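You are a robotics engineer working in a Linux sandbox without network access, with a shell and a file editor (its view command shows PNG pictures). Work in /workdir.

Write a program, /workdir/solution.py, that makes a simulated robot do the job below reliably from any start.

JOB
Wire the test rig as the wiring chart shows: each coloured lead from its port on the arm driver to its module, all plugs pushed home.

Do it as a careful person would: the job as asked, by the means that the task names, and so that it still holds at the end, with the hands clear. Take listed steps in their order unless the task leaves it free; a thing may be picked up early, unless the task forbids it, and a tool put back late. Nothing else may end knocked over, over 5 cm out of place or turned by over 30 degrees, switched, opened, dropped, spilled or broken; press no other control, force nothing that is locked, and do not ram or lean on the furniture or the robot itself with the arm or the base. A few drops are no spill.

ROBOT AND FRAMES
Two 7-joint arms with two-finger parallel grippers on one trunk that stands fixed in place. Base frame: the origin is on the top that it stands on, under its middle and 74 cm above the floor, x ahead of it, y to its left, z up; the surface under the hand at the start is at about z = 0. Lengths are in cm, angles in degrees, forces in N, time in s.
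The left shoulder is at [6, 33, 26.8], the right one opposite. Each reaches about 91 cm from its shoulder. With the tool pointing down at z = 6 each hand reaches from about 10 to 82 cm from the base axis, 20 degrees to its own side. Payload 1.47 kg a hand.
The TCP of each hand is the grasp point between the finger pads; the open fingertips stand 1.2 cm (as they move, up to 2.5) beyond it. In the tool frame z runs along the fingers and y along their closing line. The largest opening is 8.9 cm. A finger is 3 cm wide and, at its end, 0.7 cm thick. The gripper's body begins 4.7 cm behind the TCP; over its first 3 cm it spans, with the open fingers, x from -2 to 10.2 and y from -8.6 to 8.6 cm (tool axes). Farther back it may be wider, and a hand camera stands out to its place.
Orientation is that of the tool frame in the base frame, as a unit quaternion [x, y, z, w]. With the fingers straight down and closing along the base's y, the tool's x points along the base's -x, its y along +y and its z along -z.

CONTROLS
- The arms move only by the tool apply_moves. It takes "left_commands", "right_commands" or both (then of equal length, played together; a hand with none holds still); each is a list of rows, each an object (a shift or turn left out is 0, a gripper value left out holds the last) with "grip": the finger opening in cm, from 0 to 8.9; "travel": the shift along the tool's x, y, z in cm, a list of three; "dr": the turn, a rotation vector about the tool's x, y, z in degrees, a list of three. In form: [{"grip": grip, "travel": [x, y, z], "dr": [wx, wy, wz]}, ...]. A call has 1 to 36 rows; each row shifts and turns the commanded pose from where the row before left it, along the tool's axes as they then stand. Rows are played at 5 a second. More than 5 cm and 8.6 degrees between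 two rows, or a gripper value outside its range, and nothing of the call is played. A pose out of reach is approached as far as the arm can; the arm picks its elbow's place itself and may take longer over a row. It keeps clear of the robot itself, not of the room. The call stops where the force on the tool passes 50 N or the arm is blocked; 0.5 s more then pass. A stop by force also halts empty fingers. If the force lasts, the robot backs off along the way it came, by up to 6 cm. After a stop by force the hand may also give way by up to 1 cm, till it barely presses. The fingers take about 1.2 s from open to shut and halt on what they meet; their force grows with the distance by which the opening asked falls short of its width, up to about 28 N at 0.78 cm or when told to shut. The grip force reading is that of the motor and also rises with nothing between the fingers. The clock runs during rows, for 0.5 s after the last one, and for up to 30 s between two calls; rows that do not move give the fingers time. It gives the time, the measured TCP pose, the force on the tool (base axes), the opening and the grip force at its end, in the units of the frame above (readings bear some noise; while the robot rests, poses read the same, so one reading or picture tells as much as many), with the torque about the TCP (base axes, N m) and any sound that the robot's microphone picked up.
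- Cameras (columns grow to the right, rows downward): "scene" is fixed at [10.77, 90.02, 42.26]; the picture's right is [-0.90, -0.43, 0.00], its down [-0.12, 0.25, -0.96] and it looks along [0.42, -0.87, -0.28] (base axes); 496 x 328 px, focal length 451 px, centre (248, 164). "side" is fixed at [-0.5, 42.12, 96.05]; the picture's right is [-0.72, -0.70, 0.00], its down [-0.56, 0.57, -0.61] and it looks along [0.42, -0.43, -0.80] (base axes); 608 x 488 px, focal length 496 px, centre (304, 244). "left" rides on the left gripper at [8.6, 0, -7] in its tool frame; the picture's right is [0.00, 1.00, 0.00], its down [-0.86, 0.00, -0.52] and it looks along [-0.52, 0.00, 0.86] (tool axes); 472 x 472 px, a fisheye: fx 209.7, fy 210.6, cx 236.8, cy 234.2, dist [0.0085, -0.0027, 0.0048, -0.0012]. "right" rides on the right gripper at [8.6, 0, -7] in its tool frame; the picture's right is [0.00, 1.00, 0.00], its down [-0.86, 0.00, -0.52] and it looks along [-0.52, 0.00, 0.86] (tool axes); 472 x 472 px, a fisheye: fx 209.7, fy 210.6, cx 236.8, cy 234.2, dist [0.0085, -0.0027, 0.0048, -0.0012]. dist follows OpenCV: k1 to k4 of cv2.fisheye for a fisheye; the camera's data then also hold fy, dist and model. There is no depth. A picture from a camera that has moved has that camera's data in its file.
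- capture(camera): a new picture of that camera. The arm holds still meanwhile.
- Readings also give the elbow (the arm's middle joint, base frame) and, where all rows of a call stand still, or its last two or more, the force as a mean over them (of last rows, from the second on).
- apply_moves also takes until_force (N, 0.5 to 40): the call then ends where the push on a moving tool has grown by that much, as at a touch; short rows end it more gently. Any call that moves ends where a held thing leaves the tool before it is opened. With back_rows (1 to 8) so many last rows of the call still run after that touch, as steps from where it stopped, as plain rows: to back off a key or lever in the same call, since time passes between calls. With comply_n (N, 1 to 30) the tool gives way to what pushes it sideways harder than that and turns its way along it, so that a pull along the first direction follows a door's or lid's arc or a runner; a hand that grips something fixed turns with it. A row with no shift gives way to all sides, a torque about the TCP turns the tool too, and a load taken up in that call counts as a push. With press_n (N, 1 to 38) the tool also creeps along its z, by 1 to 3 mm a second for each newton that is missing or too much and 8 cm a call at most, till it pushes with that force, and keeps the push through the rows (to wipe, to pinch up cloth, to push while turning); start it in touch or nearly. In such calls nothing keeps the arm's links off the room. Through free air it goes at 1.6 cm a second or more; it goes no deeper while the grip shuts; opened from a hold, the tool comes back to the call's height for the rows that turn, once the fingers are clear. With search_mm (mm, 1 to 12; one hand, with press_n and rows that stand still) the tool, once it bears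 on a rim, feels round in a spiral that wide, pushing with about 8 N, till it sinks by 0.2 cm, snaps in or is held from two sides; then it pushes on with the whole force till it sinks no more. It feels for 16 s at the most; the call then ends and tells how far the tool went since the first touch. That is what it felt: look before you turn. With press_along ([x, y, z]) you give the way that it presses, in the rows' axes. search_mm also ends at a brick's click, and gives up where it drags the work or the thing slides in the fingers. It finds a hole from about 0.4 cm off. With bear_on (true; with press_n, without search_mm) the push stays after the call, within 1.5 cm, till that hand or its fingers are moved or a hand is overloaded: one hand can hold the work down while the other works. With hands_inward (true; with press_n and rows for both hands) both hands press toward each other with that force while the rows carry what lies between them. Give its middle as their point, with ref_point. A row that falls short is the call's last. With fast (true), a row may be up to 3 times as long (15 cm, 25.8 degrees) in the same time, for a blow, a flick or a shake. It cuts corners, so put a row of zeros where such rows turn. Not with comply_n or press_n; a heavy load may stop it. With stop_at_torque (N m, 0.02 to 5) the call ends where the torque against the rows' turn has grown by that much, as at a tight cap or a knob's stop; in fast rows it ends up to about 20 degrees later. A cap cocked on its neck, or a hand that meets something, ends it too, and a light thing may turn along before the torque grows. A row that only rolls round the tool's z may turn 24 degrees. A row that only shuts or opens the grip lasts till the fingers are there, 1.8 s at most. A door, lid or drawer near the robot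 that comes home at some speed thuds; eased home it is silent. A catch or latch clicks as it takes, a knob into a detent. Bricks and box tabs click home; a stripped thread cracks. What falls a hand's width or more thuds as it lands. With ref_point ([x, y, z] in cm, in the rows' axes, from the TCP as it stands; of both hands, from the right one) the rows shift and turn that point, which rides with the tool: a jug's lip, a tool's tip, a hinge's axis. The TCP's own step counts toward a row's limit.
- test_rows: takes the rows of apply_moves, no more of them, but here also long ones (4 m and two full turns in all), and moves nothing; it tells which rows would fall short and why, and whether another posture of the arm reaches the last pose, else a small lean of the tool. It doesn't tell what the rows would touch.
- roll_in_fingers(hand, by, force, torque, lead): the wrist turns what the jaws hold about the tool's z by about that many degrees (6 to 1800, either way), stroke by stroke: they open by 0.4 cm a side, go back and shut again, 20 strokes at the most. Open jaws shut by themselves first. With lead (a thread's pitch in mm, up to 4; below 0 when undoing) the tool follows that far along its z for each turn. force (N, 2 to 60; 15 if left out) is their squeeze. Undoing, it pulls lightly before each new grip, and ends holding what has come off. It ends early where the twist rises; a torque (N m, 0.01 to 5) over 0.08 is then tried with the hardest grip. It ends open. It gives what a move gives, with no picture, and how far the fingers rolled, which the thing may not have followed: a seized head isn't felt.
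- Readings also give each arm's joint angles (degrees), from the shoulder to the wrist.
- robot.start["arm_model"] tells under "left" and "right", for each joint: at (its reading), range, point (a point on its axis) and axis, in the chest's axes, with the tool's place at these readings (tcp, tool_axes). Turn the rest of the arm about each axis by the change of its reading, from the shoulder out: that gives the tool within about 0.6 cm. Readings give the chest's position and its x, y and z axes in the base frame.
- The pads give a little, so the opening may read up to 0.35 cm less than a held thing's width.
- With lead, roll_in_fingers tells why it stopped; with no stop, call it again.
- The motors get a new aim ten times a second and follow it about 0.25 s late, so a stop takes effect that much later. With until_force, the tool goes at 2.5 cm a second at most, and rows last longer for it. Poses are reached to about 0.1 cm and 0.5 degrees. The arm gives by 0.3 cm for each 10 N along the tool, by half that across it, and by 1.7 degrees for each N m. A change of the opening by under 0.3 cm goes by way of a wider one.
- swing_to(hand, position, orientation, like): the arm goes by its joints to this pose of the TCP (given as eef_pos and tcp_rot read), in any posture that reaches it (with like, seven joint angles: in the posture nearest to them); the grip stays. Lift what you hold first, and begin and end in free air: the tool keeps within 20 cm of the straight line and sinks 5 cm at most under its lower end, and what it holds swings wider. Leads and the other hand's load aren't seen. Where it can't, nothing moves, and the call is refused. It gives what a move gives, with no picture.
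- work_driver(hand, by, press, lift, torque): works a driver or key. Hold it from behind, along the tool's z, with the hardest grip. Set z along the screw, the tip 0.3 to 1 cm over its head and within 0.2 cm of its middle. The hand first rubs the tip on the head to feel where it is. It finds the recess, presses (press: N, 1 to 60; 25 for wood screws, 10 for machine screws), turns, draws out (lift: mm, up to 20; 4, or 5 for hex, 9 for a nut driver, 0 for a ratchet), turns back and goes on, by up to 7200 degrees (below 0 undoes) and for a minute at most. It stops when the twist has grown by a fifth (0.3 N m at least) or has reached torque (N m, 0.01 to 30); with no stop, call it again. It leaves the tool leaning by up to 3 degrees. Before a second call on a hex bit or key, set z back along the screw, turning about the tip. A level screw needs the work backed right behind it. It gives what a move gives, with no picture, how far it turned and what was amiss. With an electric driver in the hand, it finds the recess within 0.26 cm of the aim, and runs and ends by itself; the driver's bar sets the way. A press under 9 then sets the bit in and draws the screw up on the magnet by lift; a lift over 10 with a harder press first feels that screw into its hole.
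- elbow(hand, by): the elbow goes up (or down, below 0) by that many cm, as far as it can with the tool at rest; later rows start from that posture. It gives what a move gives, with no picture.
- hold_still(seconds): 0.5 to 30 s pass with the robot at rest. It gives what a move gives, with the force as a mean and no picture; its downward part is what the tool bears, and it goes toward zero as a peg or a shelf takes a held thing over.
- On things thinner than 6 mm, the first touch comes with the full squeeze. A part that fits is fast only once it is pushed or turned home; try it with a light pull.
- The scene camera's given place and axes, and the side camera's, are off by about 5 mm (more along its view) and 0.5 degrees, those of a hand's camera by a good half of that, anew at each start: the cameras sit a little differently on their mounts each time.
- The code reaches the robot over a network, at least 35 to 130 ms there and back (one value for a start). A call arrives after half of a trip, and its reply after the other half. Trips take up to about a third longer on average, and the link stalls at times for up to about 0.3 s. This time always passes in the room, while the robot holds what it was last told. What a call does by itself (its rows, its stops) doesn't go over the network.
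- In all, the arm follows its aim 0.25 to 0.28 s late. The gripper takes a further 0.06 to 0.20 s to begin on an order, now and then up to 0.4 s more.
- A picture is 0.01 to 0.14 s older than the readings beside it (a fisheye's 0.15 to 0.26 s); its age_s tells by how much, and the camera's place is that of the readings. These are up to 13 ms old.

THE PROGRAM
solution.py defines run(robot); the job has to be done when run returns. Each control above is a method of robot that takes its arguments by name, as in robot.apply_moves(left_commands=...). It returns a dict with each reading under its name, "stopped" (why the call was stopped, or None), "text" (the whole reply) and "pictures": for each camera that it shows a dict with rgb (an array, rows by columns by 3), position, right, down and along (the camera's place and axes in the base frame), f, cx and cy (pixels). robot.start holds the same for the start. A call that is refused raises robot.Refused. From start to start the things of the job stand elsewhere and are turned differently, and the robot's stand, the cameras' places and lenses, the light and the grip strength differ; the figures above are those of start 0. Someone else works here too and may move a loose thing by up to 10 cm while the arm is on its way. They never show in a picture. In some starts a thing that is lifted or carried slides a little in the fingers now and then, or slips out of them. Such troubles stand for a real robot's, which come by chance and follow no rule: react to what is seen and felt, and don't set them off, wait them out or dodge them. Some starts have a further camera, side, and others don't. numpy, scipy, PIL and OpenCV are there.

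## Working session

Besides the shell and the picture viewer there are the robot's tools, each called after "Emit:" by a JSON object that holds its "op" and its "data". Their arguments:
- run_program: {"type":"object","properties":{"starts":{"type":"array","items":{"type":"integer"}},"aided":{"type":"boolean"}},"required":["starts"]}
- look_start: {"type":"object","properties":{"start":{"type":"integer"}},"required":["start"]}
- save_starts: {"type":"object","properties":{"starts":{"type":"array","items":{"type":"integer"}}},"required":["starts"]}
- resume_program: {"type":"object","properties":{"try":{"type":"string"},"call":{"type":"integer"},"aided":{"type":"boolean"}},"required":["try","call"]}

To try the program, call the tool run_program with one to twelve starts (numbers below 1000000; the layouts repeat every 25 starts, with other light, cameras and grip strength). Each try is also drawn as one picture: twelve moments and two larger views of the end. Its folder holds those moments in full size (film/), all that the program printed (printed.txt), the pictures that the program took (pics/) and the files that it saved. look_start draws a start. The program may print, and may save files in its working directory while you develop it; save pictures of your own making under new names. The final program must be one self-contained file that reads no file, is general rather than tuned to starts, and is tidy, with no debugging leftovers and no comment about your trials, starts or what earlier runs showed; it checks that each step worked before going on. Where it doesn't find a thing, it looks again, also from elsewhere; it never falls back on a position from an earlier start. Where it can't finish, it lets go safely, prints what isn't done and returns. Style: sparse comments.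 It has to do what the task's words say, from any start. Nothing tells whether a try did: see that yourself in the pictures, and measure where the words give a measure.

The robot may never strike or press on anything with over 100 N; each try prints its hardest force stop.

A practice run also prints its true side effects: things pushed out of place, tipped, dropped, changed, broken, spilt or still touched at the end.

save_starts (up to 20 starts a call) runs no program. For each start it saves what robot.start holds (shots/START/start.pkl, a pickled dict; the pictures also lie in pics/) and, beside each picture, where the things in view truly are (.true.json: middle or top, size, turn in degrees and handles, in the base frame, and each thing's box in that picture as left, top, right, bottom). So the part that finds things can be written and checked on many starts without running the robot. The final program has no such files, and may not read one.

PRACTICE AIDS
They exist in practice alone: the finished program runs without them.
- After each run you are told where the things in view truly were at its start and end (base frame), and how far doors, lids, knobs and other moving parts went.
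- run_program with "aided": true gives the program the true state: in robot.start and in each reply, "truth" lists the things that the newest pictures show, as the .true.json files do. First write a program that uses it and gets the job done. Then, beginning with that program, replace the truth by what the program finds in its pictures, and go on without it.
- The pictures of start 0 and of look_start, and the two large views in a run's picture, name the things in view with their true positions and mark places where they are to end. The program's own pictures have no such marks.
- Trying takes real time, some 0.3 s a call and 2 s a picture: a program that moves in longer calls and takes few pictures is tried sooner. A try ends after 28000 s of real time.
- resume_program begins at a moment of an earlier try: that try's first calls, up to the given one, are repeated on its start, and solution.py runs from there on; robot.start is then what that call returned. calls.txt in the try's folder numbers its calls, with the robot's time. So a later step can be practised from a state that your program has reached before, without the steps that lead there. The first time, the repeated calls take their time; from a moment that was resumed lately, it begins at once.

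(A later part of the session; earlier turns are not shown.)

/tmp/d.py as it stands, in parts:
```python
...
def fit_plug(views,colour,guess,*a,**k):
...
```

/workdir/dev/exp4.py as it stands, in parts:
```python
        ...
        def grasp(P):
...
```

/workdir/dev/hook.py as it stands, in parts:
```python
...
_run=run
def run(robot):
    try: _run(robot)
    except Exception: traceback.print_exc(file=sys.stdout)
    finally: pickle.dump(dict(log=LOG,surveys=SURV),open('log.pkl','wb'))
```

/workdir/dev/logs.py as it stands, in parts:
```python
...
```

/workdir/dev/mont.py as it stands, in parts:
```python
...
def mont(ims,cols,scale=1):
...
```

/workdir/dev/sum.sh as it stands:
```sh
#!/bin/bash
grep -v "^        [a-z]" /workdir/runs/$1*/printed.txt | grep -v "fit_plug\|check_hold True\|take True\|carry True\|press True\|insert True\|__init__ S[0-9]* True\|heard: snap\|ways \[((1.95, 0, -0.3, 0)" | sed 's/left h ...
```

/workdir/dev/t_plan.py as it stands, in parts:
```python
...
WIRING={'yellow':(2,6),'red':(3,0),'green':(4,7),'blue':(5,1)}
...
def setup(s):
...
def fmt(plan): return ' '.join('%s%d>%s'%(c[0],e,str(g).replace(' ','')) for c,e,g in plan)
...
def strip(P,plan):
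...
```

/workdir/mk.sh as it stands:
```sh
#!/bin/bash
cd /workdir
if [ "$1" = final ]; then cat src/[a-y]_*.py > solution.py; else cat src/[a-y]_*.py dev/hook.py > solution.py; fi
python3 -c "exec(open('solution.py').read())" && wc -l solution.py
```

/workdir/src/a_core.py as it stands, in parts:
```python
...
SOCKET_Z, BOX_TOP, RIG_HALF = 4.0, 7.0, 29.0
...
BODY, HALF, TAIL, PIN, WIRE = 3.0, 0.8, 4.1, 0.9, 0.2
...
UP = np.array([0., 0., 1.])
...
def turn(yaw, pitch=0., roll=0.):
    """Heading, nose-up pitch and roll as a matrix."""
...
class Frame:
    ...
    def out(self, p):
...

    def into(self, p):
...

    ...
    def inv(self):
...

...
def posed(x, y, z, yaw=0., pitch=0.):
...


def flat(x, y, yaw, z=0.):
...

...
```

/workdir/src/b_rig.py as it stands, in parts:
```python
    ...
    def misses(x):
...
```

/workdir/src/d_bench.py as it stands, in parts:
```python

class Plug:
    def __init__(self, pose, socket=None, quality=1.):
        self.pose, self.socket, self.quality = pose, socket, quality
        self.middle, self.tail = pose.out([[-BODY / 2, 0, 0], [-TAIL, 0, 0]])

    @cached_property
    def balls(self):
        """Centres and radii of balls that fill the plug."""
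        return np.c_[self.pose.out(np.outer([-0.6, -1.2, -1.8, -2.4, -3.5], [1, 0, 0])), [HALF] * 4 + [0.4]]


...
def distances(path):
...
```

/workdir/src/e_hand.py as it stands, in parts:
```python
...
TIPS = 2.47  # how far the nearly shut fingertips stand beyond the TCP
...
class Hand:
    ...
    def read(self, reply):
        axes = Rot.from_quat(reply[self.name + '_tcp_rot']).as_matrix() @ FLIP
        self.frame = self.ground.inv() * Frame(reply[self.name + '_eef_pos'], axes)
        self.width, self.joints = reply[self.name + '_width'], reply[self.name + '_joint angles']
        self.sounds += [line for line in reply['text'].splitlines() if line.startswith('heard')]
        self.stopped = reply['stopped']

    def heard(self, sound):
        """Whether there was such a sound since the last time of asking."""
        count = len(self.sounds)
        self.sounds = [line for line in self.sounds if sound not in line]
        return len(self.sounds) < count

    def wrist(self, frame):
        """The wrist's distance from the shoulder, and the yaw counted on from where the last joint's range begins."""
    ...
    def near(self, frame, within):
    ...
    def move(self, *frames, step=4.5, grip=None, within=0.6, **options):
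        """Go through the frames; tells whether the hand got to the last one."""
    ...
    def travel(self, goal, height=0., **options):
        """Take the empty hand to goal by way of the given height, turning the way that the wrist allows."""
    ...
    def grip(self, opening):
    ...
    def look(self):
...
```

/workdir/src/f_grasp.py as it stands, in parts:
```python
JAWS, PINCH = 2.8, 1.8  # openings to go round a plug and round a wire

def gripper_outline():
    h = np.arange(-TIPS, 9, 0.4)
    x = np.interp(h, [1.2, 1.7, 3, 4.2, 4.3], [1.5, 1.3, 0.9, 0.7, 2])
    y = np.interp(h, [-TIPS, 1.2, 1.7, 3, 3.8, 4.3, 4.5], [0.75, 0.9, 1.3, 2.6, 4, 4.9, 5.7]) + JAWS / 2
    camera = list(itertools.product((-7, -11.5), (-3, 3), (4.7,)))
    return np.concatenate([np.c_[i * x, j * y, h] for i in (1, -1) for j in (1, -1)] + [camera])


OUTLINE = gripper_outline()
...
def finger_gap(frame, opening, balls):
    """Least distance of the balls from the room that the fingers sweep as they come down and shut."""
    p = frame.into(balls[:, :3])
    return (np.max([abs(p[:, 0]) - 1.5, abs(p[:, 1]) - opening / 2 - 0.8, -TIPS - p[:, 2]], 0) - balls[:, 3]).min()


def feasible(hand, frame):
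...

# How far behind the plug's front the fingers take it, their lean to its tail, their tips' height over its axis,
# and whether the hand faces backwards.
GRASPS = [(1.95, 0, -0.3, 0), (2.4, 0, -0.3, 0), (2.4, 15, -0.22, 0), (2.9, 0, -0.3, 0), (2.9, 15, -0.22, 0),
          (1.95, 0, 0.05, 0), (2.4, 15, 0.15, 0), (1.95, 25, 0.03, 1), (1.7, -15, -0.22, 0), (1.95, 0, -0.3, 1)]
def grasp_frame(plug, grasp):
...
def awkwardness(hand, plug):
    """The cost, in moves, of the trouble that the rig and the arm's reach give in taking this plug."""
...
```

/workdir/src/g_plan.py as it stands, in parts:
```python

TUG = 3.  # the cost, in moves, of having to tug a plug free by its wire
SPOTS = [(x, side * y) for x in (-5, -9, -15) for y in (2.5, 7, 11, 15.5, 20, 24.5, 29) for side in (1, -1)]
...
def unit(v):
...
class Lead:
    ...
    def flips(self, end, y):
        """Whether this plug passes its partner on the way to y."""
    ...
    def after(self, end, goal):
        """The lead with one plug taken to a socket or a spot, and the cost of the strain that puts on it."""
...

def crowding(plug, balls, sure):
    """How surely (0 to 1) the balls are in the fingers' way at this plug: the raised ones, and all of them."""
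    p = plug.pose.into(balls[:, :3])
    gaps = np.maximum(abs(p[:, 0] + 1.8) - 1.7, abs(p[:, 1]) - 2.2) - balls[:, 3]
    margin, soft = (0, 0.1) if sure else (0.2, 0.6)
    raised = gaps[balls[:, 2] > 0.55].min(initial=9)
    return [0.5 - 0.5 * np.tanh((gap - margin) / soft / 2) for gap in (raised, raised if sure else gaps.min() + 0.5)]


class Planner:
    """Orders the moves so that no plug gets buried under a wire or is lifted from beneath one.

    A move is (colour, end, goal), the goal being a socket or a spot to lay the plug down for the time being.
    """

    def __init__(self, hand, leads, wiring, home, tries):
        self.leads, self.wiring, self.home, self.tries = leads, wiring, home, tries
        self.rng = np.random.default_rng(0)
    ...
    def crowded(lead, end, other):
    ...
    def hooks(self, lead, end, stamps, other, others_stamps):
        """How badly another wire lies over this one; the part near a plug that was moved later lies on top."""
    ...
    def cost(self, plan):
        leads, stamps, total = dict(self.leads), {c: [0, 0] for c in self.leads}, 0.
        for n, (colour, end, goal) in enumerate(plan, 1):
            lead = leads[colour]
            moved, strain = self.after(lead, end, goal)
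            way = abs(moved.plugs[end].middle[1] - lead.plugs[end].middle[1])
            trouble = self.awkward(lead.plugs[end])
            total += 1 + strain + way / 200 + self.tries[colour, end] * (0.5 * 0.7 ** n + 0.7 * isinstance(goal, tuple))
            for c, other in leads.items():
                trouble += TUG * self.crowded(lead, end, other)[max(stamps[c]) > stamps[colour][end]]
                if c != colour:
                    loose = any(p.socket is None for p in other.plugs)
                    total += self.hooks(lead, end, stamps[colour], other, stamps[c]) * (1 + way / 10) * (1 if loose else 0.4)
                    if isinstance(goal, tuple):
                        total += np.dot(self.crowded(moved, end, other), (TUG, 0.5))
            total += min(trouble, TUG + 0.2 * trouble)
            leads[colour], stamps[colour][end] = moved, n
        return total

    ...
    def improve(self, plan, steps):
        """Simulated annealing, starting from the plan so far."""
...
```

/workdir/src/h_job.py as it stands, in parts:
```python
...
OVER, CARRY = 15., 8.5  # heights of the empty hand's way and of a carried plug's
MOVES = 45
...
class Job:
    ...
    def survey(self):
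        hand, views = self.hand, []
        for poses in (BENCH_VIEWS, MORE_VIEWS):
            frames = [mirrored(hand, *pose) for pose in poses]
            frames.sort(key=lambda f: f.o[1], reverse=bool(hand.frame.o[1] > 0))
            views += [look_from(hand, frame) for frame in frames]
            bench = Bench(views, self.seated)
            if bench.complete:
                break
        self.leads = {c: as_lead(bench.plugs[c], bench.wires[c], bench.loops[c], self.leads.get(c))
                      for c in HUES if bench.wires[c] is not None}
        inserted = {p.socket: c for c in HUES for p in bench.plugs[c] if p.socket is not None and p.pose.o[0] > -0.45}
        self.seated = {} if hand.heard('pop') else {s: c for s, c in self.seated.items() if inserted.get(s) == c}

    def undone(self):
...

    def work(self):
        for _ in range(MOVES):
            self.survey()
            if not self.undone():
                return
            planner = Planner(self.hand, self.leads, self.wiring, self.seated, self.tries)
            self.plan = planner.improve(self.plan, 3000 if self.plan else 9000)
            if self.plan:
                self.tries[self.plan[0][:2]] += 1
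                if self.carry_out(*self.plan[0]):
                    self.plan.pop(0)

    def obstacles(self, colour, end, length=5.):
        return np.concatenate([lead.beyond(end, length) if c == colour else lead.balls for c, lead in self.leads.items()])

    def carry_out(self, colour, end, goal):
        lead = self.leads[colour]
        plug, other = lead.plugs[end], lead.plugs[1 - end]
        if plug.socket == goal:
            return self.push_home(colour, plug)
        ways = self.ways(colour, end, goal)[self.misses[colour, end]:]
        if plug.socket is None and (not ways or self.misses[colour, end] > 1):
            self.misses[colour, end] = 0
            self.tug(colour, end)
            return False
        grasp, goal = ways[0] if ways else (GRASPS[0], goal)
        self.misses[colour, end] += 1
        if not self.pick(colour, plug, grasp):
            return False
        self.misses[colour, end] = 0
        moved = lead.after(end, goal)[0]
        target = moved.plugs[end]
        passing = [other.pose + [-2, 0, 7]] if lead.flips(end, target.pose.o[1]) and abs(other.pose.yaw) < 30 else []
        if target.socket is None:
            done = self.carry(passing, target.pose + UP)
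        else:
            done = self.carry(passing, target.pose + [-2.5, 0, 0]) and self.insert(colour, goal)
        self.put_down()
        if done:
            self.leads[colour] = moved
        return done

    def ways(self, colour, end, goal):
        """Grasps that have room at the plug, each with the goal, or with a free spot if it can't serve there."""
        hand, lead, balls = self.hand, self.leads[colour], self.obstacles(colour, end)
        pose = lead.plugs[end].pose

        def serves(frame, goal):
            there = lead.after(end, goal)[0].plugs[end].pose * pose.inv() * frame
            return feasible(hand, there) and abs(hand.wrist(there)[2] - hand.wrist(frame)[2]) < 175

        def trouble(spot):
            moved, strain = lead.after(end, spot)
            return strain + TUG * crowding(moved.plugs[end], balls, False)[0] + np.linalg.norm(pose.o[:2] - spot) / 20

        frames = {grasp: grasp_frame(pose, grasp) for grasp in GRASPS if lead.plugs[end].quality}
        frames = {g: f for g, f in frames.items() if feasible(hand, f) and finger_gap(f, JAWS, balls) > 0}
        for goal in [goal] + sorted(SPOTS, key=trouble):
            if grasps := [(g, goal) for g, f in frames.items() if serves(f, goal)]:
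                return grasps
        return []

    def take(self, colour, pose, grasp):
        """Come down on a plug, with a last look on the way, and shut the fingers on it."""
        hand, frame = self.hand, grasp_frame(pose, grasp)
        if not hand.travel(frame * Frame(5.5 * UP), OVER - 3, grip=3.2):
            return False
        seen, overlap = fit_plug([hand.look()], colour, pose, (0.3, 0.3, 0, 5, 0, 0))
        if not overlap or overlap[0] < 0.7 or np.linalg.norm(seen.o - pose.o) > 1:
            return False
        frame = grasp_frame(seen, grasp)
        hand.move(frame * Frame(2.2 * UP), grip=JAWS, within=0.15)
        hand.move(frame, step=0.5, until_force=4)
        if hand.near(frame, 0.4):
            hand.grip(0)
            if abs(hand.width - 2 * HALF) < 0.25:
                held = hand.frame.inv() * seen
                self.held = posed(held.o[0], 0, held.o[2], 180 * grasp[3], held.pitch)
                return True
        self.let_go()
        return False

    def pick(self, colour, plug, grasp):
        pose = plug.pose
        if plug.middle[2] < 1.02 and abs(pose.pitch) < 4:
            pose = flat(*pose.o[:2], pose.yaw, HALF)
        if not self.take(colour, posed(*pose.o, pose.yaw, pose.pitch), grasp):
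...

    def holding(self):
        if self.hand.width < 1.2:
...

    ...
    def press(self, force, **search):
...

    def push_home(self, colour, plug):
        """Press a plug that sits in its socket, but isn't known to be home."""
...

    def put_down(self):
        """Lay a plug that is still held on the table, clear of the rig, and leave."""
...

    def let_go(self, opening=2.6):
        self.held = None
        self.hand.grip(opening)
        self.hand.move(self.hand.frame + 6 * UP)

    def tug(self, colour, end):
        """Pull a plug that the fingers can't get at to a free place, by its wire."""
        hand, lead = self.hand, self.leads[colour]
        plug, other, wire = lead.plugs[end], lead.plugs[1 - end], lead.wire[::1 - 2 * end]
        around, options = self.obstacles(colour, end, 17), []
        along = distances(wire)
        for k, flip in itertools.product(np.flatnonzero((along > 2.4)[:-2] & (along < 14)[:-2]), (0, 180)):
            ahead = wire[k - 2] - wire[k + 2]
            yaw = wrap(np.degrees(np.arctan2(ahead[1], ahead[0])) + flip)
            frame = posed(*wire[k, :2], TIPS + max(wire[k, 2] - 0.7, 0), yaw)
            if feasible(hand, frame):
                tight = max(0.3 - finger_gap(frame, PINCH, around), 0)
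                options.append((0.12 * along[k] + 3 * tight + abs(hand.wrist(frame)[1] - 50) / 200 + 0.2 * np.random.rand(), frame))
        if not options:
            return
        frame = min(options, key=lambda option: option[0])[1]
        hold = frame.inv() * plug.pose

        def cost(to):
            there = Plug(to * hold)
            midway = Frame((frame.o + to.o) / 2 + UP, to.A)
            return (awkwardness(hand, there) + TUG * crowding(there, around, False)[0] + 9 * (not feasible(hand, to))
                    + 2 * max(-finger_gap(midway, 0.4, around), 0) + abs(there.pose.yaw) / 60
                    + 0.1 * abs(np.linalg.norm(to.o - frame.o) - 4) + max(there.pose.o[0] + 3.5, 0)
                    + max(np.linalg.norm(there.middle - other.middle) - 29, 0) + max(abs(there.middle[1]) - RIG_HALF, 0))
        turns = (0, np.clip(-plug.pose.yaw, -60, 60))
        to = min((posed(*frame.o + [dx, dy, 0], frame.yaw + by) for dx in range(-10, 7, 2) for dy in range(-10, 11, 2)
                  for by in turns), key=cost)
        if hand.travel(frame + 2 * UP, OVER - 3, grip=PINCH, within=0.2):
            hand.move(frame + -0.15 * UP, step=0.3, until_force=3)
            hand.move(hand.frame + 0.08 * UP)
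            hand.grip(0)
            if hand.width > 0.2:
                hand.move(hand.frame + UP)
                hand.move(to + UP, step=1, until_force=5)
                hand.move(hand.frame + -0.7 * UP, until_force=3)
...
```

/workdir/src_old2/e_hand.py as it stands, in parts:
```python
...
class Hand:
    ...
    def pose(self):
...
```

View /workdir/v/p.png

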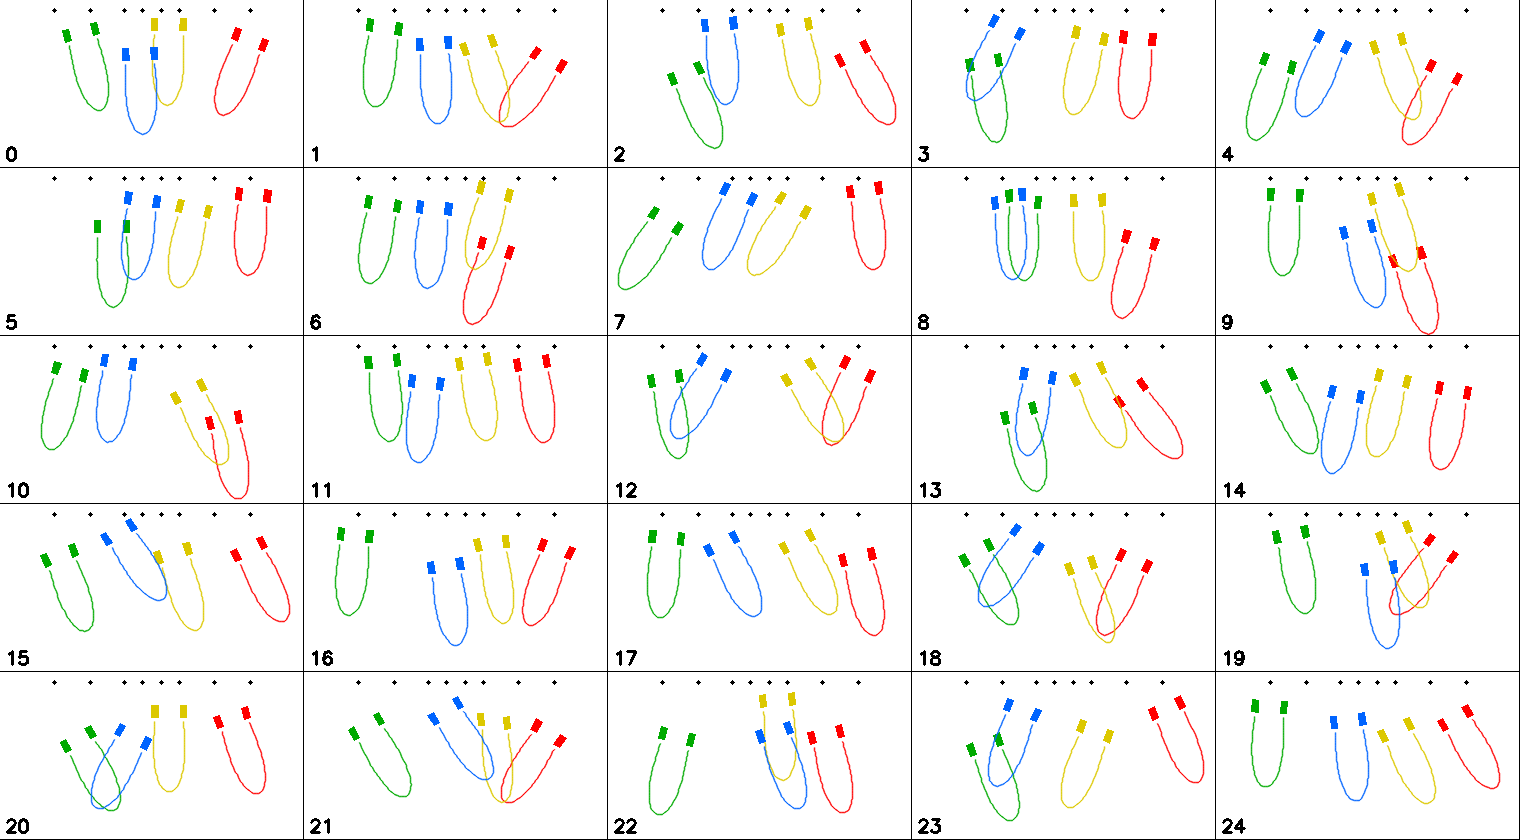

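```bash
cd /workdir; cp -r src src_old3; python3 - <<'E'
import re
def sub(f,a,b,n=1):
    s=open(f).read(); assert s.count(a)>=1,(f,a); open(f,'w').write(s.replace(a,b) if n==0 else s.replace(a,b,n))
f='src/f_grasp.py'
sub(f,'''def gripper_outline():
    h = np.arange(-TIPS, 9, 0.4)
    x = np.interp(h, [1.2, 1.7, 3, 4.2, 4.3], [1.5, 1.3, 0.9, 0.7, 2])
    y = np.interp(h, [-TIPS, 1.2, 1.7, 3, 3.8, 4.3, 4.5], [0.75, 0.9, 1.3, 2.6, 4, 4.9, 5.7]) + JAWS / 2
''','''def finger_thickness(h):
    return np.interp(h, [-TIPS, 1.2, 1.7, 3, 3.8, 4.3, 4.5], [0.75, 0.9, 1.3, 2.6, 4, 4.9, 5.7])


def gripper_outline():
    h = np.arange(-TIPS, 9, 0.4)
    x, y = np.interp(h, [1.2, 1.7, 3, 4.2, 4.3], [1.5, 1.3, 0.9, 0.7, 2]), finger_thickness(h) + JAWS / 2
''')
sub(f,'''    p = frame.into(balls[:, :3])
    return (np.max([abs(p[:, 0]) - 1.5, abs(p[:, 1]) - opening / 2 - 0.8, -TIPS - p[:, 2]], 0) - balls[:, 3]).min()
''','''    x, y, h = frame.into(balls[:, :3]).T
    return (np.max([abs(x) - 1.5, abs(y) - opening / 2 - finger_thickness(h), -TIPS - h], 0) - balls[:, 3]).min(initial=9)
''')
sub(f,'''# How far behind the plug's front''','''def way_in(hand, frame, opening, clearance, balls):
    """The frames for the fingers to pass on their way down to frame; None if there is no room.

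    Where wires cover the place, they come down beside it, shut, and brush the wires off at the height of clearance.
    """
    if not feasible(hand, frame):
        return None
    if finger_gap(frame, opening, balls) > 0.1:
        return []
    plugs, above, ahead = balls[balls[:, 3] > WIRE], frame + clearance * UP, turn(frame.yaw)
    if finger_gap(frame, opening, plugs) < 0:
        return None
    starts = [(np.hypot(x, y) + 0.3 * x, above + ahead @ [x, y, 0]) for x in np.arange(-4, 4.5) for y in np.arange(-4, 4.5, 0.5)]
    starts = [(cost - 6 * min(gap, 0.7), start) for cost, start in starts if (gap := finger_gap(start, 0, balls)) > 0.25]
    for _, start in sorted(starts, key=lambda option: option[0]):
        if feasible(hand, start) and finger_gap(start + (above.o - start.o) / 2, 0, plugs) > 0.2:
            return [start, above]
    return None


# How far behind the plug's front''')
f='src/d_bench.py'
sub(f,'''        return np.c_[self.pose.out(np.outer([-0.6, -1.2, -1.8, -2.4, -3.5], [1, 0, 0])), [HALF] * 4 + [0.4]]''',
'''        backs = [0.6, 1.2, 1.8, 2.4, 3.5, 3.8 if self.socket is None else 4.8]
        return np.c_[self.pose.out(np.outer(backs, [-1, 0, 0])), [HALF] * 4 + [0.4, 0.3]]''')
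f='src/e_hand.py'
sub(f,'''"""Whether there was such a sound since the last time of asking."""''','''"""How many such sounds there were since the last time of asking."""''')
sub(f,'''        return len(self.sounds) < count''','''        return count - len(self.sounds)''')
sub(f,'''        self.stopped = reply['stopped']''','''        self.force = np.array(reply[self.name + '_contact_force']) @ self.ground.A
        self.stopped = reply['stopped']''')
E
grep -h "heard" runs/01[0-2]*/printed.txt | sed 's/.*# left//' | cut -c1-60 | sort | uniq -c | sort -rn | sed 's/ (.*//' | awk '{$1="";print}' | sort | uniq -c | sort -rn | head; cat runs/012*/calls.txt | head -5; ls runs/012*
```

```text
      1  ['the left tool went since the first touch: [0.76, -0.06, 0
      1  ['the left tool went since the first touch: [0.76, -0.03, 0
      1  ['the left tool went since the first touch: [0.74, 0.03, 0.
      1  ['the left tool went since the first touch: [0.73, 0.0, 0.1
      1  ['the left tool went since the first touch: [0.72, 0.0, 0.0
      1  ['the left tool went since the first touch: [0.72, -0.05, 0
      1  ['the left tool went since the first touch: [0.71, -0.02, 0
      1  ['the left tool went since the first touch: [0.7, -0.02, 0.
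      1  ['the left tool went since the first touch: [0.68, -0.02, 0
      1  ['the left tool went since the first touch: [0.67, 0.0, 0.0
1 3.2 s apply_moves
2 4.0 s apply_moves
3 5.7 s swing_to
4 7.0 s apply_moves
5 8.1 s hold_still
calls.txt
film
film.png
log.pkl
pics
printed.txt
solution.py
```

```bash
cd /workdir; cat > dev/ed.py <<'E'
def sub(f,a,b,n=1):
    f=__import__('glob').glob('/workdir/src/'+f+'*')[0] if '/' not in f else f
    s=open(f).read(); assert s.count(a)>=1,(f,a); open(f,'w').write(s.replace(a,b) if n==0 else s.replace(a,b,n))
def between(f,a,b,new):
    f=__import__('glob').glob('/workdir/src/'+f+'*')[0] if '/' not in f else f
    s=open(f).read(); i=s.index(a); j=s.index(b,i) if b else len(s); open(f,'w').write(s[:i]+new+s[j:])
E
python3 - <<'E'
exec(open('dev/ed.py').read())
between('f','def way_in','# How far behind','''def way_in(hand, frame, opening, top, balls):
    """The frames for the fingers to pass on their way down to frame; None if there is no room.

    Where wires cover the place, the fingers come down beside it, shut, and brush them off just above top.
    """
    plugs = balls[balls[:, 3] > WIRE]
    if not feasible(hand, frame) or finger_gap(frame, opening, plugs) < 0:
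        return None
    if finger_gap(frame, opening, balls) > 0.05:
        return []
    above, ahead = frame + (top + 0.12 - frame.out(OUTLINE)[:, 2].min()) * UP, turn(frame.yaw)
    starts = [(np.hypot(x, y) + 0.3 * x, above + ahead @ [x, y, 0]) for x in range(-4, 5) for y in np.arange(-4, 4.5, 0.5)]
    starts = [(cost - 6 * min(gap, 0.7), start) for cost, start in starts if (gap := finger_gap(start, 0, balls)) > 0.25]
    for _, start in sorted(starts, key=lambda option: option[0]):
        if feasible(hand, start) and finger_gap(start + (above.o - start.o) / 2, 0, plugs) > 0.2:
            return [start, above]
    return None


''')
sub('g',"TUG = 3.  # the cost, in moves, of having to tug a plug free by its wire","BRUSH, TUG = 2.5, 6.  # the cost, in moves, of having to brush wires off a plug, and to tug it free by its own")
between('g','def crowding','class Planner','''def crowding(plug, balls, sure=False):
    """How surely (0 to 1) the balls are in the fingers' way at this plug: those of plugs, the raised ones, and all."""
    p = plug.pose.into(balls[:, :3])
    gaps = np.maximum(abs(p[:, 0] + 1.8) - 1.7, abs(p[:, 1]) - 2.2) - balls[:, 3]
    solid, raised = gaps[balls[:, 3] > WIRE].min(), gaps[balls[:, 2] > 0.55].min(initial=9)
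    gaps = np.array([solid, raised, raised]) * 5 if sure else np.array([2 * solid, raised - 0.2, gaps.min() + 0.3]) * 0.8
    return 0.5 - 0.5 * np.tanh(gaps)


TAKING, TAKING_BURIED, LAYING = np.array([[TUG - BRUSH, BRUSH, 0], [TUG - BRUSH, 0, BRUSH], [3, 3, 0.5]])


''')
sub('g',"trouble += TUG * self.crowded(lead, end, other)[max(stamps[c]) > stamps[colour][end]]","trouble += self.crowded(lead, end, other) @ (TAKING_BURIED if max(stamps[c]) > stamps[colour][end] else TAKING)")
sub('g',"total += self.hooks(lead, end, stamps[colour], other, stamps[c]) * (1 + way / 10) * (1 if loose else 0.4)",
"""weight = 1 if loose or isinstance(goal, tuple) or lead.flips(end, moved.plugs[end].pose.o[1]) else 0.4
                    total += self.hooks(lead, end, stamps[colour], other, stamps[c]) * (1 + way / 10) * weight""")
sub('g',"total += np.dot(self.crowded(moved, end, other), (TUG, 0.5))","total += self.crowded(moved, end, other) @ LAYING")
sub('d',"self.middle, self.tail = pose.out([[-BODY / 2, 0, 0], [-TAIL, 0, 0]])","self.middle, self.tail = pose.out([[-BODY / 2, 0, 0], [-TAIL, 0, 0]])") if 0 else None

sub('h',"""        self.seated = {} if hand.heard('pop') else {s: c for s, c in self.seated.items() if inserted.get(s) == c}
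""","""        still = {s: c for s, c in self.seated.items() if inserted.get(s) == c}
        self.seated = {} if hand.heard('pop') > len(self.seated) - len(still) else still
""")
between('h','    def work(self):','    def obstacles','''    def work(self):
        self.survey()
        for _ in range(MOVES):
            if not self.undone():
                return
            planner = Planner(self.hand, self.leads, self.wiring, self.seated, self.tries)
            self.plan = planner.improve(self.plan, 3000 if self.plan else 12000)
            if self.plan:
                self.tries[self.plan[0][:2]] += 1
                if self.carry_out(*self.plan[0]):
                    self.plan.pop(0)
            self.survey()
            for colour, lead in self.leads.items():
                for plug in lead.plugs:
                    if plug.socket in self.wiring[colour] and plug.socket not in self.seated and self.all_in():
                        self.push_home(colour, plug)

''') if 0 else None
between('h','    def ways(self','    def pick(self','''    def ways(self, colour, end, goal):
        """Grasps that have room at the plug, each with the goal, or with a free spot if it can't serve there."""
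        hand, lead, balls = self.hand, self.leads[colour], self.obstacles(colour, end)
        plug = lead.plugs[end]

        def serves(grasp, goal):
            here, there = (grasp_frame(p.pose, grasp) for p in (plug, lead.after(end, goal)[0].plugs[end]))
            return feasible(hand, there) and abs(hand.wrist(there)[2] - hand.wrist(here)[2]) < 175

        def trouble(spot):
            moved, strain = lead.after(end, spot)
            return strain + crowding(moved.plugs[end], balls) @ LAYING + np.linalg.norm(plug.pose.o[:2] - spot) / 10

        ways = {g: way_in(hand, grasp_frame(plug.pose, g), JAWS, plug.top, balls) for g in GRASPS if plug.quality}
        grasps = sorted((g for g in ways if ways[g] is not None), key=lambda g: GRASPS.index(g) + 6.5 * bool(ways[g]))
        for goal in [goal] + sorted(SPOTS, key=trouble):
            if serving := [(g, goal) for g in grasps if serves(g, goal)]:
                return serving
        return []

    def come_down(self, frame, opening, way):
        """Bring the open fingers to frame, till they touch something."""
        hand = self.hand
        if way:
            hand.grip(0)
            hand.move(way[0] + 4 * UP, within=0.1)
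            hand.move(way[0], step=1, until_force=3)
            hand.move(way[1], step=0.7, until_force=6, within=0.15)
            hand.grip(opening)
        else:
            hand.move(frame * Frame(2.2 * UP), grip=opening, within=0.15)
        hand.move(frame, step=0.4, until_force=3.5)

    def take(self, colour, end, grasp):
        """Come down on a plug, with a last look on the way, and shut the fingers on it."""
        hand, plug = self.hand, self.leads[colour].plugs[end]
        lying = plug.middle[2] < 1.02 and abs(plug.pose.pitch) < 4
        pose = flat(*plug.pose.o[:2], plug.pose.yaw, HALF) if lying else posed(*plug.pose.o, plug.pose.yaw, plug.pose.pitch)
        if not hand.travel(grasp_frame(pose, grasp) * Frame(5.5 * UP), OVER - 3, grip=3.2):
            return False
        seen, overlap = fit_plug([hand.look()], colour, pose, (0.3, 0.3, 0, 5, 0, 0))
        if not overlap or overlap[0] < 0.7 or np.linalg.norm(seen.o - pose.o) > 1:
            return False
        frame = grasp_frame(seen, grasp)
        self.come_down(frame, JAWS, way_in(hand, frame, JAWS, Plug(seen).top, self.obstacles(colour, end)))
        if hand.near(frame, 0.4):
            hand.grip(0)
            if abs(hand.width - 2 * HALF) < 0.25:
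                held = hand.frame.inv() * seen
                self.held = posed(held.o[0], 0, held.o[2], 180 * grasp[3], held.pitch)
                return True
        self.let_go()
        return False

''')
between('h','    def pick(self','    def holding(self','')
sub('h',"""        if not self.pick(colour, plug, grasp):
            return False
        self.misses[colour, end] = 0
""","""        if not self.take(colour, end, grasp):
            return False
        self.misses[colour, end] = 0
        if plug.socket is not None:
            self.hand.move(self.hand.frame + [-2.5, 0, 0], step=0.5)
""")
sub('h',"return self.push_home(colour, plug)","return self.push_home(colour, end)")
between('h','    def push_home','    def put_down','''    def push_home(self, colour, end):
        """Press a plug that sits in its socket, but isn't known to be home."""
        if not self.take(colour, end, GRASPS[1]):
            return False
        done = self.press(20) or self.holding() and (self.hand.frame * self.held).o[0] > -0.2
        if done:
            self.seated[self.leads[colour].plugs[end].socket] = colour
        self.let_go()
        return done

''')
between('h','    def let_go','def run(','''    def let_go(self, opening=2.6):
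        """Open and rise; a wire that pulls at the fingers is given slack, so that it drops off."""
        hand, self.held = self.hand, None
        hand.grip(opening)
        hand.move(hand.frame + 6 * UP)
        for _ in range(3):
            slack = hand.frame + 3 * unit(hand.force * [1, 1, 0])
            if np.linalg.norm(hand.force) > 4.5 and feasible(hand, slack):
                hand.move(slack)

    def pinches(self, wire, balls):
        """Places to pinch the wire near its start, with their cost, their distance along it and the way in."""
        along = distances(wire)
        for k, flip in itertools.product(np.flatnonzero((along > 2.2)[:-2] & (along < 14)[:-2]), (0, 180)):
            ahead = wire[k - 2] - wire[k + 2]
            frame = posed(*wire[k, :2], TIPS + max(wire[k, 2] - 0.7, 0) - 0.15, np.degrees(np.arctan2(ahead[1], ahead[0])) + flip)
            if feasible(self.hand, frame):
                way = way_in(self.hand, frame, PINCH, wire[max(k - 3, 0):k + 4, 2].max() + 0.4, balls[balls[:, 2] > 0.4])
                lying = max(0.3 - finger_gap(frame, PINCH, balls[balls[:, 2] <= 0.4]), 0)
                cost = 0.2 * along[k] + 3 * lying + (3 if way is None else 0.6 * bool(way)) + 0.4 * np.random.rand()
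                yield cost + abs(self.hand.wrist(frame)[1] - 50) / 200, along[k], frame, way

    def tug(self, colour, end):
        """Pull a plug that the fingers can't get at to a free place, by its wire."""
        hand, lead = self.hand, self.leads[colour]
        plug, other, around = lead.plugs[end], lead.plugs[1 - end], self.obstacles(colour, end, 17)
        _, along, frame, way = min(self.pinches(lead.wire[::1 - 2 * end], around), key=lambda p: p[0], default=[None] * 4)
        if frame is None:
            return
        slack, reach = np.clip((along - 3) / 6, 0, 1), np.linalg.norm((plug.pose.o - frame.o)[:2])

        def trouble(there):
            return (awkwardness(hand, there) + crowding(there, around) @ TAKING + abs(there.pose.yaw) / 60
                    + max(there.pose.o[0] + 3.5, 0) + max(abs(there.middle[1]) - RIG_HALF, 0)
                    + max(np.linalg.norm(there.middle - other.middle) - 29, 0))

        def cost(to):
            line = (plug.pose.o - to.o) * [1, 1, 0]
            towed = flat(*(to.o + reach * unit(line))[:2], np.degrees(np.arctan2(line[1], line[0])), HALF)
            towed = towed if np.linalg.norm(line) > reach else plug.pose
            return ((1 - slack) * trouble(Plug(to * frame.inv() * plug.pose)) + slack * trouble(Plug(towed))
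                    + 9 * (not feasible(hand, to)) + 0.1 * abs(np.linalg.norm(to.o - frame.o) - 4)
                    + 2 * max(-finger_gap(to + (frame.o - to.o) / 2 + UP, 0.4, around), 0))
        turns = (0, np.clip(-plug.pose.yaw, -60, 60))
        to = min((posed(*frame.o + [dx, dy, 0], frame.yaw + by) for dx in range(-12, 7, 2) for dy in range(-10, 11, 2)
                  for by in turns), key=cost)
        if hand.travel(frame + 6 * UP, OVER - 3, grip=PINCH):
            self.come_down(frame, PINCH, way)
            hand.move(hand.frame + 0.08 * UP)
            hand.grip(0)
            if hand.width > 0.2:
                hand.move(hand.frame + UP)
                hand.move(to + 1.2 * UP, step=1, until_force=5)
                hand.move(hand.frame + -0.7 * UP, until_force=3)
        self.let_go(PINCH)


''')
between('h','    def work(self):','    def obstacles','''    def work(self):
        for _ in range(MOVES):
            self.survey()
            if not self.undone():
                return
            planner = Planner(self.hand, self.leads, self.wiring, self.seated, self.tries)
            self.plan = planner.improve(self.plan, 3000 if self.plan else 12000)
            while self.plan:
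                colour, end, goal = self.plan[0]
                at_goal = self.leads[colour].plugs[end].socket == goal
                self.tries[colour, end] += 1
                if not (self.push_home(colour, end) if at_goal else self.carry_out(colour, end, goal)):
                    break
                self.plan.pop(0)
                if not at_goal:
                    break

''')
sub('h',"""        if plug.socket == goal:
            return self.push_home(colour, end)
""","")
sub('d',"self.middle, self.tail = pose.out([[-BODY / 2, 0, 0], [-TAIL, 0, 0]])\n" ,"self.middle, self.tail = pose.out([[-BODY / 2, 0, 0], [-TAIL, 0, 0]])\n        self.top = self.middle[2] + HALF + abs(pose.A[2, 0]) * BODY / 2\n") if 'class Plug' in open('src/d_bench.py').read() else print('no')
E
grep -n "class Plug" src/*; ./mk.sh; cat > /tmp/p.py <<'E'
exec(open('dev/t_plan.py').read())
ims=[]
for s in (0,3,8,13,22):
    h,leads=setup(s)
    for seed in (0,1):
        P=Planner(h,leads,WIRING,set(),Counter());P.rng=np.random.default_rng(seed);t=time.time();plan=P.improve([],12000)
        print(s,'%.1fs'%(time.time()-t),'%.2f'%P.cost(plan),fmt(plan))
    row=strip(P,plan)
    if s in(0,3): ims+=(row+[row[0]*0]*15)[:15]
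cv2.imwrite('v/p.png',mont(ims,5))
E
python3 /tmp/p.py
```

```text
src/d_bench.py:3:class Plug:
1390 solution.py
0 26.3s 16.43 y1>6 b0>(-15,24.5) y0>2 g1>(-5,-11) g0>4 r0>3 r1>0 g1>7 b0>1 b1>5
0 26.3s 19.63 b0>(-15,24.5) y0>2 g1>(-15,-11) g0>4 r1>3 r0>0 g1>7 y1>6 b0>1 b1>5
3 22.3s 16.63 y0>2 g1>(-5,-2.5) g1>4 r0>3 r1>0 g0>7 y1>6 b1>5 b0>1
3 23.2s 17.16 y0>2 r0>3 g1>4 g0>7 r1>(-9,-15.5) r1>0 y1>6 b1>5 b0>1
8 24.6s 22.38 y1>6 g0>(-15,24.5) g1>(-15,7) y0>2 g1>4 r1>3 r0>0 g0>7 b1>5 b0>1
8 24.2s 22.46 y1>6 g1>(-5,24.5) y0>2 g0>4 g1>7 b1>5 b0>1 r0>3 r1>0
13 19.4s 20.12 y0>2 y1>6 g1>4 b1>5 b0>1 r0>3 r1>0 g0>7
13 23.4s 20.12 y0>2 y1>6 g1>4 b1>5 b0>1 r0>3 r1>0 g0>7
22 22.4s 17.11 b0>1 r1>(-15,-29) r0>(-15,-20) y1>6 b1>5 y0>2 r0>3 g1>4 g0>7 r1>0
22 22.8s 17.62 b0>1 y1>6 b1>5 y0>2 r1>(-15,-24.5) r0>3 g1>4 g0>7 r1>0
```

Emit:
{"op": "run_program", "data": {"starts": [108], "aided": true}}

```text
start 108: the program ran to its end; ended at 1070 s after 606 calls; force stops 0; side effects: none; picture: runs/013_start108/film.png
truly, at the start (base frame, cm): yellow lead middle [25.8, 0.6, 0.3]; yellow plug middle [37.3, 4.6, 0.8], turned -88.0 degrees; yellow plug middle [37.5, -2.6, 0.8], turned -88.0 degrees; red lead middle [16.2, -9.1, 0.3]; red plug middle [28.4, -8.6, 0.8], turned -105.0 degrees; red plug middle [26.5, -15.6, 0.8], turned -105.0 degrees; green lead middle [26.1, 17.7, 0.3]; green plug middle [38.6, 20.6, 0.8], turned -89.0 degrees; green plug middle [36.8, 13.5, 0.8], turned -92.0 degrees; blue lead middle [26.2, 19.4, 0.4]; blue plug middle [36.7, 24.2, 0.8], turned -85.0 degrees; blue plug middle [38.8, 17.4, 0.8], turned -87.0 degrees; rubber pad middle [30.0, -30.8, 1.4], turned -90.0 degrees; folded red t-shirt middle [24.0, 53.8, 3.1],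 turned -89.0 degrees; thumb nut middle [21.7, -30.8, 1.5], turned -90.0 degrees; clamp plate middle [38.0, -37.0, 2.3], turned -90.0 degrees
truly, at the end (base frame, cm): yellow lead middle [32.0, 1.1, 4.9]; yellow plug middle [40.9, 13.8, 4.0], turned -86.0 degrees; yellow plug middle [40.9, -8.5, 4.0], turned -91.0 degrees; red lead middle [34.9, 16.5, 5.3]; red plug middle [40.9, 9.3, 4.1], turned -90.0 degrees; red plug middle [40.9, 31.4, 4.0], turned -88.0 degrees; green lead middle [35.5, -2.0, 3.9]; green plug middle [40.9, -17.3, 4.0], turned -95.0 degrees; green plug middle [40.9, 4.7, 3.9], turned -91.0 degrees; blue lead middle [30.7, 11.3, 2.0]; blue plug middle [41.0, 22.5, 4.0], turned -90.0 degrees; blue plug middle [40.9, 0.1, 4.1], turned -90.0 degrees; relay middle [30.0, -44.0, 2.4], turned -90.0 degrees; vacuum pump middle [30.0, -37.8, 3.8], turned -90.0 degrees; clamp plate middle [38.0, -37.0, 2.3], turned -90.0 degrees; large parts board middle [29.5, -37.0, 1.0], turned -90.0 degrees
0 
1265/983.8 carry_out ===== ('blue', 1, 5) False
1268/987.1 straighten [  97.  -27.  -50.  159.  -31.   42. -132.] [  32.  -18.    1.  128.    0.   70. -147.]
1295/1003.6 __init__ S21 True
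        red   0 (-0.02 24.50 4.00 y0 p0.0) q0.87 | 3 (-0.00 2.30 4.00 y0 p0.0) q0.83 L=35.8
        yellow6 (-0.06 -15.50 4.00 y0 p0.0) q0.92 | 2 (-0.01 6.90 4.00 y0 p0.0) q0.89 L=37.8
        green 4 (-0.02 -2.30 4.00 y0 p0.0) q0.87 | 7 (-0.08 -24.50 4.00 y0 p0.0) q0.69 L=27.0
        blue  1 (0.03 15.50 4.00 y0 p0.0) q0.94 | None (-12.32 -5.33 0.80 y-61 p0.7) q0.79 L=38.1
1296/1003.6 improve 9.0 (9.0) b1>5
1297/1003.6 ways [((1.95, 0, -0.3, 0), 5), ((2.4, 0, -0.3, 0), 5)]
1307/1020.7 fit_plug   #119 (-12.22 -5.45 0.80 y-61 p0.0) d=(0.16 0.03 0.00 y0 p0.0)[0.93]
1327/1030.7 take True hand (-13.19 -3.71 3.08 y-61 p0.4) [ 157  -21 -110  146  -39   32 -160] w=1.59 plug (-12.21 -5.44 0.80 y-61 p0.0)
1341/1034.6 carry True hand (-4.70 -7.06 6.34 y-0 p0.5) [ 165  -28 -118  129  -37   43 -107] w=1.59 plug (-2.70 -7.08 4.06 y-0 p0.1)
1345/1035.7 fit_plug   #120 (-2.64 -7.05 4.08 y-0 p0.1) d=(0.06 0.00 0.00 y0 p0.0)[0.81]
1345/1035.7 fit_plug   #120 (-2.41 -7.05 4.13 y-0 p17.2) d=(0.29 0.00 0.05 y-0 p17.1)[0.82]
1345/1035.7 check_hold True hand (-4.70 -7.03 6.36 y-0 p0.5) [ 165  -28 -118  129  -37   43 -108] w=1.59 plug (-2.64 -7.05 4.08 y-0 p0.1)
1364/1041.8       # left ['the left tool went since the first touch: [0.73, -0.01, 0.07]', 'heard: snap', 'stopped in row 4 (left hand): it sank and bears again, or is held from two sides; cp is now the measured one'] (-1.98 -6.97 6.36 y-0 p-1.6) [ 163.  -35. -117.  123.  -41.   49. -109.] [-0.9, 0.4, 0.2] 1.59
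1364/1041.8 press 1 hand (-1.98 -6.97 6.36 y-0 p-1.6) [ 163  -35 -117  123  -41   49 -109] w=1.59 plug (0.00 -6.99 4.01 y-0 p-2.0)
1369/1043.9 insert True hand (-1.96 -7.02 12.30 y-0 p-1.6) [ 157  -29 -108  121  -33   56 -113] w=2.61 
1369/1043.9 carry_out ===== ('blue', 1, 5) True
1375/1048.0 straighten [ 157.  -29. -108.  121.  -33.   56. -113.] [  32.  -18.    1.  128.    0.   70. -147.]
1395/1063.9 __init__ S22 True
        red   0 (-0.01 24.50 4.00 y0 p0.0) q0.86 | 3 (0.01 2.30 4.00 y0 p0.0) q0.85 L=29.9
        yellow6 (-0.03 -15.50 4.00 y0 p0.0) q0.92 | 2 (-0.02 6.90 4.00 y0 p0.0) q0.85 L=32.7
        green 4 (-0.00 -2.30 4.00 y0 p0.0) q0.86 | 7 (-0.09 -24.50 4.00 y0 p0.0) q0.77 L=25.2
        blue  1 (0.04 15.50 4.00 y0 p0.0) q0.93 | 5 (0.06 -6.90 4.00 y0 p0.0) q0.86 L=38.3
All leads are plugged in as the chart shows.
```

```bash
cd /workdir; dev/sum.sh 013 200 | grep -v "press 1\|straighten"; python3 dev/logs.py 013 > /tmp/l.txt; python3 - <<'E'
import cv2
im=cv2.imread('/workdir/v/b.png');print(im.shape);h=im.shape[0]//8
cv2.imwrite('/workdir/v/b1.png',im[:4*h]);cv2.imwrite('/workdir/v/b2.png',im[4*h:])
E
```

```text
   9/  8.2 find_rig (42.33 7.08 0.00 y0 p0.0) 0.80
  14/ 12.0 find_rig (42.41 7.05 0.00 y-0 p0.0) 0.75
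  33/ 28.2 adjust (42.46 7.11 0.00 y0 p0.0) 14 [ 0.04  0.1   0.37  0.03  0.06 -0.3 ]
  40/ 34.4 read_chart {'yellow': (2, 6), 'red': (3, 0), 'green': (4, 7), 'blue': (5, 1)}
  79/ 50.8 improve 20.9 (2.3) b1>(-15,11) y1>6 g1>(-9,7) y0>2 g1>4 g0>7 b1>5 b0>1 r1>3 r0>0
  94/ 79.7       # left ["stop6: FORCE"] (-3.97 10.36 3.33 y3 p-0.2) [  21.    3.    5.  152.   -0.   25. -151.] [-0.8, 0.5, 1.2] 2.81
 107/ 87.9 carry_out ===== ('blue', 1, (-15, 11)) True
 136/107.4 improve 18.2 (1.4) g1>(-15,2.5) y1>6 y0>2 g1>4 g0>7 b1>5 b0>1 r1>3 r0>0
 159/135.8 carry_out ===== ('green', 1, (-15, 2.5)) True
 187/154.2 improve 18.4 (1.0) y1>6 y0>2 g1>4 g0>7 b1>5 b0>1 r1>3 r0>0
 218/186.0 carry_out ===== ('yellow', 1, 6) True
 241/200.7 __init__ S3 False
 263/218.6 improve 17.4 (1.0) y0>2 g1>4 g0>7 b1>5 b0>1 r1>3 r0>0
 293/247.7 carry_out ===== ('yellow', 0, 2) True
 318/262.4 improve 16.8 (4.4) g1>4 g0>7 b1>5 b0>1 r1>3 r0>0
 318/262.4 ways [((2.4, 0, -0.3, 0), 4), ((2.4, 15, -0.22, 0), 4)]
 388/305.4       # left ['the left tool went since the first touch: [0.0, -0.14, -0.05]'] (-3.71 -2.42 6.76 y0 p8.9) [  54.    6.  -12.  142.  -11.   26. -128.] [-7.8, 0.9, 0.1] 1.61
 388/305.4 press 0 hand (-3.71 -2.42 6.76 y0 p8.9) [  54    6  -12  142  -11   26 -128] w=1.61 plug (-0.03 -2.42 3.83 y0 p-0.7)
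 392/307.8 carry_out ===== ('green', 1, 4) True
 419/322.2 improve 14.6 (2.2) g1>4 g0>7 b1>5 b0>1 r1>3 r0>0
 447/349.6 carry_out ===== ('green', 1, 4) True
 469/364.4 improve 16.8 (6.8) g0>7 b1>5 b0>1 r1>3 r0>0
 483/385.0       # left ["stop2: FORCE"] (-5.09 13.62 4.05 y-10 p0.0) [  28.   -2.   -6.  156.   -0.   26. -168.] [0.0, 1.0, -1.0] 2.78
 485/387.3 take False hand (-5.20 13.47 10.13 y-10 p0.1) [  27  -13   -6  154   -2   39 -167] w=2.56 
 485/387.3 carry_out ===== ('green', 0, 7) False
 508/402.3 improve 16.1 (6.2) g0>7 b1>5 b0>1 r1>3 r0>0
 519/416.9       # left ["stop5: FORCE"] (-5.66 13.69 4.08 y-10 p-0.0) [  47.   -3.  -26.  157.   -4.   26. -166.] [0.9, -0.6, 0.3] 2.78
 522/419.2 take False hand (-5.69 13.75 10.10 y-10 p0.5) [  44  -16  -24  156  -10   39 -162] w=2.55 
 522/419.2 carry_out ===== ('green', 0, 7) False
 547/436.3 improve 17.0 (7.0) g0>7 b1>5 b0>1 r1>3 r0>0
 555/450.9       # left ["stop6: FORCE"] (-9.87 14.36 2.54 y-7 p-0.1) [  50.   -7.  -29.  165.  -10.   21. -157.] [-0.3, -0.5, 0.5] 1.74
 568/459.1 tug None hand (-13.90 12.44 8.83 y-7 p0.1) [  48  -29  -20  168  -15   40 -145] w=1.87 
 568/459.1 carry_out ===== ('green', 0, 7) False
 591/476.6 improve 14.6 (1.6) r1>(-5,-11) g0>7 b1>5 b0>1 r1>3 r0>0
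 611/498.6 carry_out ===== ('red', 1, (-5, -11)) True
 632/514.1 improve 14.0 (1.0) b0>1 g0>7 b1>5 r1>3 r0>0
 660/544.4 carry_out ===== ('blue', 0, 1) True
 682/562.6 improve 13.1 (4.9) g0>7 b1>5 r1>3 r0>0
 731/594.9 carry_out ===== ('green', 0, 7) True
 756/609.5 improve 10.9 (2.6) r1>3 r0>0 b1>5
 817/650.2 carry_out ===== ('red', 1, 3) True
 844/667.5 improve 8.8 (2.3) r0>0 b1>5
 883/703.3 carry_out ===== ('red', 0, 0) True
 909/718.0 improve 9.1 (9.1) b1>5
 937/746.0       # left ["stop5: FORCE"] (-10.90 -3.39 4.62 y-56 p0.1) [ 153.  -20. -108.  144.  -35.   35. -162.] [0.9, -0.9, 1.7] 2.83
 943/748.5 take False hand (-10.98 -3.31 10.57 y-57 p-0.1) [ 131  -25  -82  142  -35   48 -162] w=2.58 
 943/748.5 carry_out ===== ('blue', 1, 5) False
 970/766.8 improve 9.0 (9.0) b1>5
 999/793.5       # left ["stop4: FORCE"] (-11.07 -2.67 4.15 y-46 p0.1) [ 145.  -37. -100.  143.  -56.   45. -138.] [-0.3, -0.4, 1.5] 2.81
1009/797.0 take False hand (-11.22 -2.59 10.15 y-46 p0.3) [ 132  -37  -83  142  -48   54 -142] w=2.59 
1009/797.0 carry_out ===== ('blue', 1, 5) False
1038/815.8 improve 9.7 (9.7) b1>5
1059/840.9       # left ["stop5: FORCE"] (-17.95 0.98 4.40 y-28 p0.4) [ 115.  -16.  -68.  160.  -32.   29. -131.] [3.8, -2.1, 1.2] 0.3
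1067/843.7 tug None hand (-18.09 1.16 9.52 y-28 p0.2) [ 106  -30  -56  158  -36   45 -129] w=1.75 
1067/843.7 carry_out ===== ('blue', 1, 5) False
1097/862.5 improve 10.1 (10.1) b1>5
1123/888.5       # left ["stop4: FORCE"] (-11.04 -2.52 4.17 y-39 p-0.1) [  53.    5.   -5.  147.    1.   28. -171.] [-0.2, -0.3, 0.9] 2.8
1129/890.7 take False hand (-11.07 -2.49 10.03 y-40 p0.2) [  52   -5   -4  146   -1   39 -170] w=2.61 
1129/890.7 carry_out ===== ('blue', 1, 5) False
1158/906.6 improve 8.1 (8.1) b1>5
1187/932.8       # left ["stop4: FORCE"] (-10.59 -1.84 4.09 y-51 p-0.0) [ 154.  -16. -110.  146.  -30.   32. -162.] [0.1, -0.2, 1.3] 2.78
1194/935.0 take False hand (-10.68 -1.85 10.02 y-51 p0.2) [ 124  -22  -78  145  -31   44 -161] w=2.61 
1194/935.0 carry_out ===== ('blue', 1, 5) False
1226/953.6 improve 10.8 (10.8) b1>5
1257/980.8       # left ["stop6: FORCE"] (-17.25 2.02 3.94 y-27 p0.6) [ 106.  -12.  -60.  162.  -25.   26. -137.] [2.2, -2.1, 0.5] 0.27
1265/983.8 tug None hand (-17.27 2.02 9.38 y-27 p0.9) [  97  -27  -50  159  -31   42 -132] w=1.80 
1265/983.8 carry_out ===== ('blue', 1, 5) False
1296/1003.6 improve 9.0 (9.0) b1>5
1369/1043.9 carry_out ===== ('blue', 1, 5) True
All leads are plugged in as the chart shows.
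(2064, 1512, 3)
```

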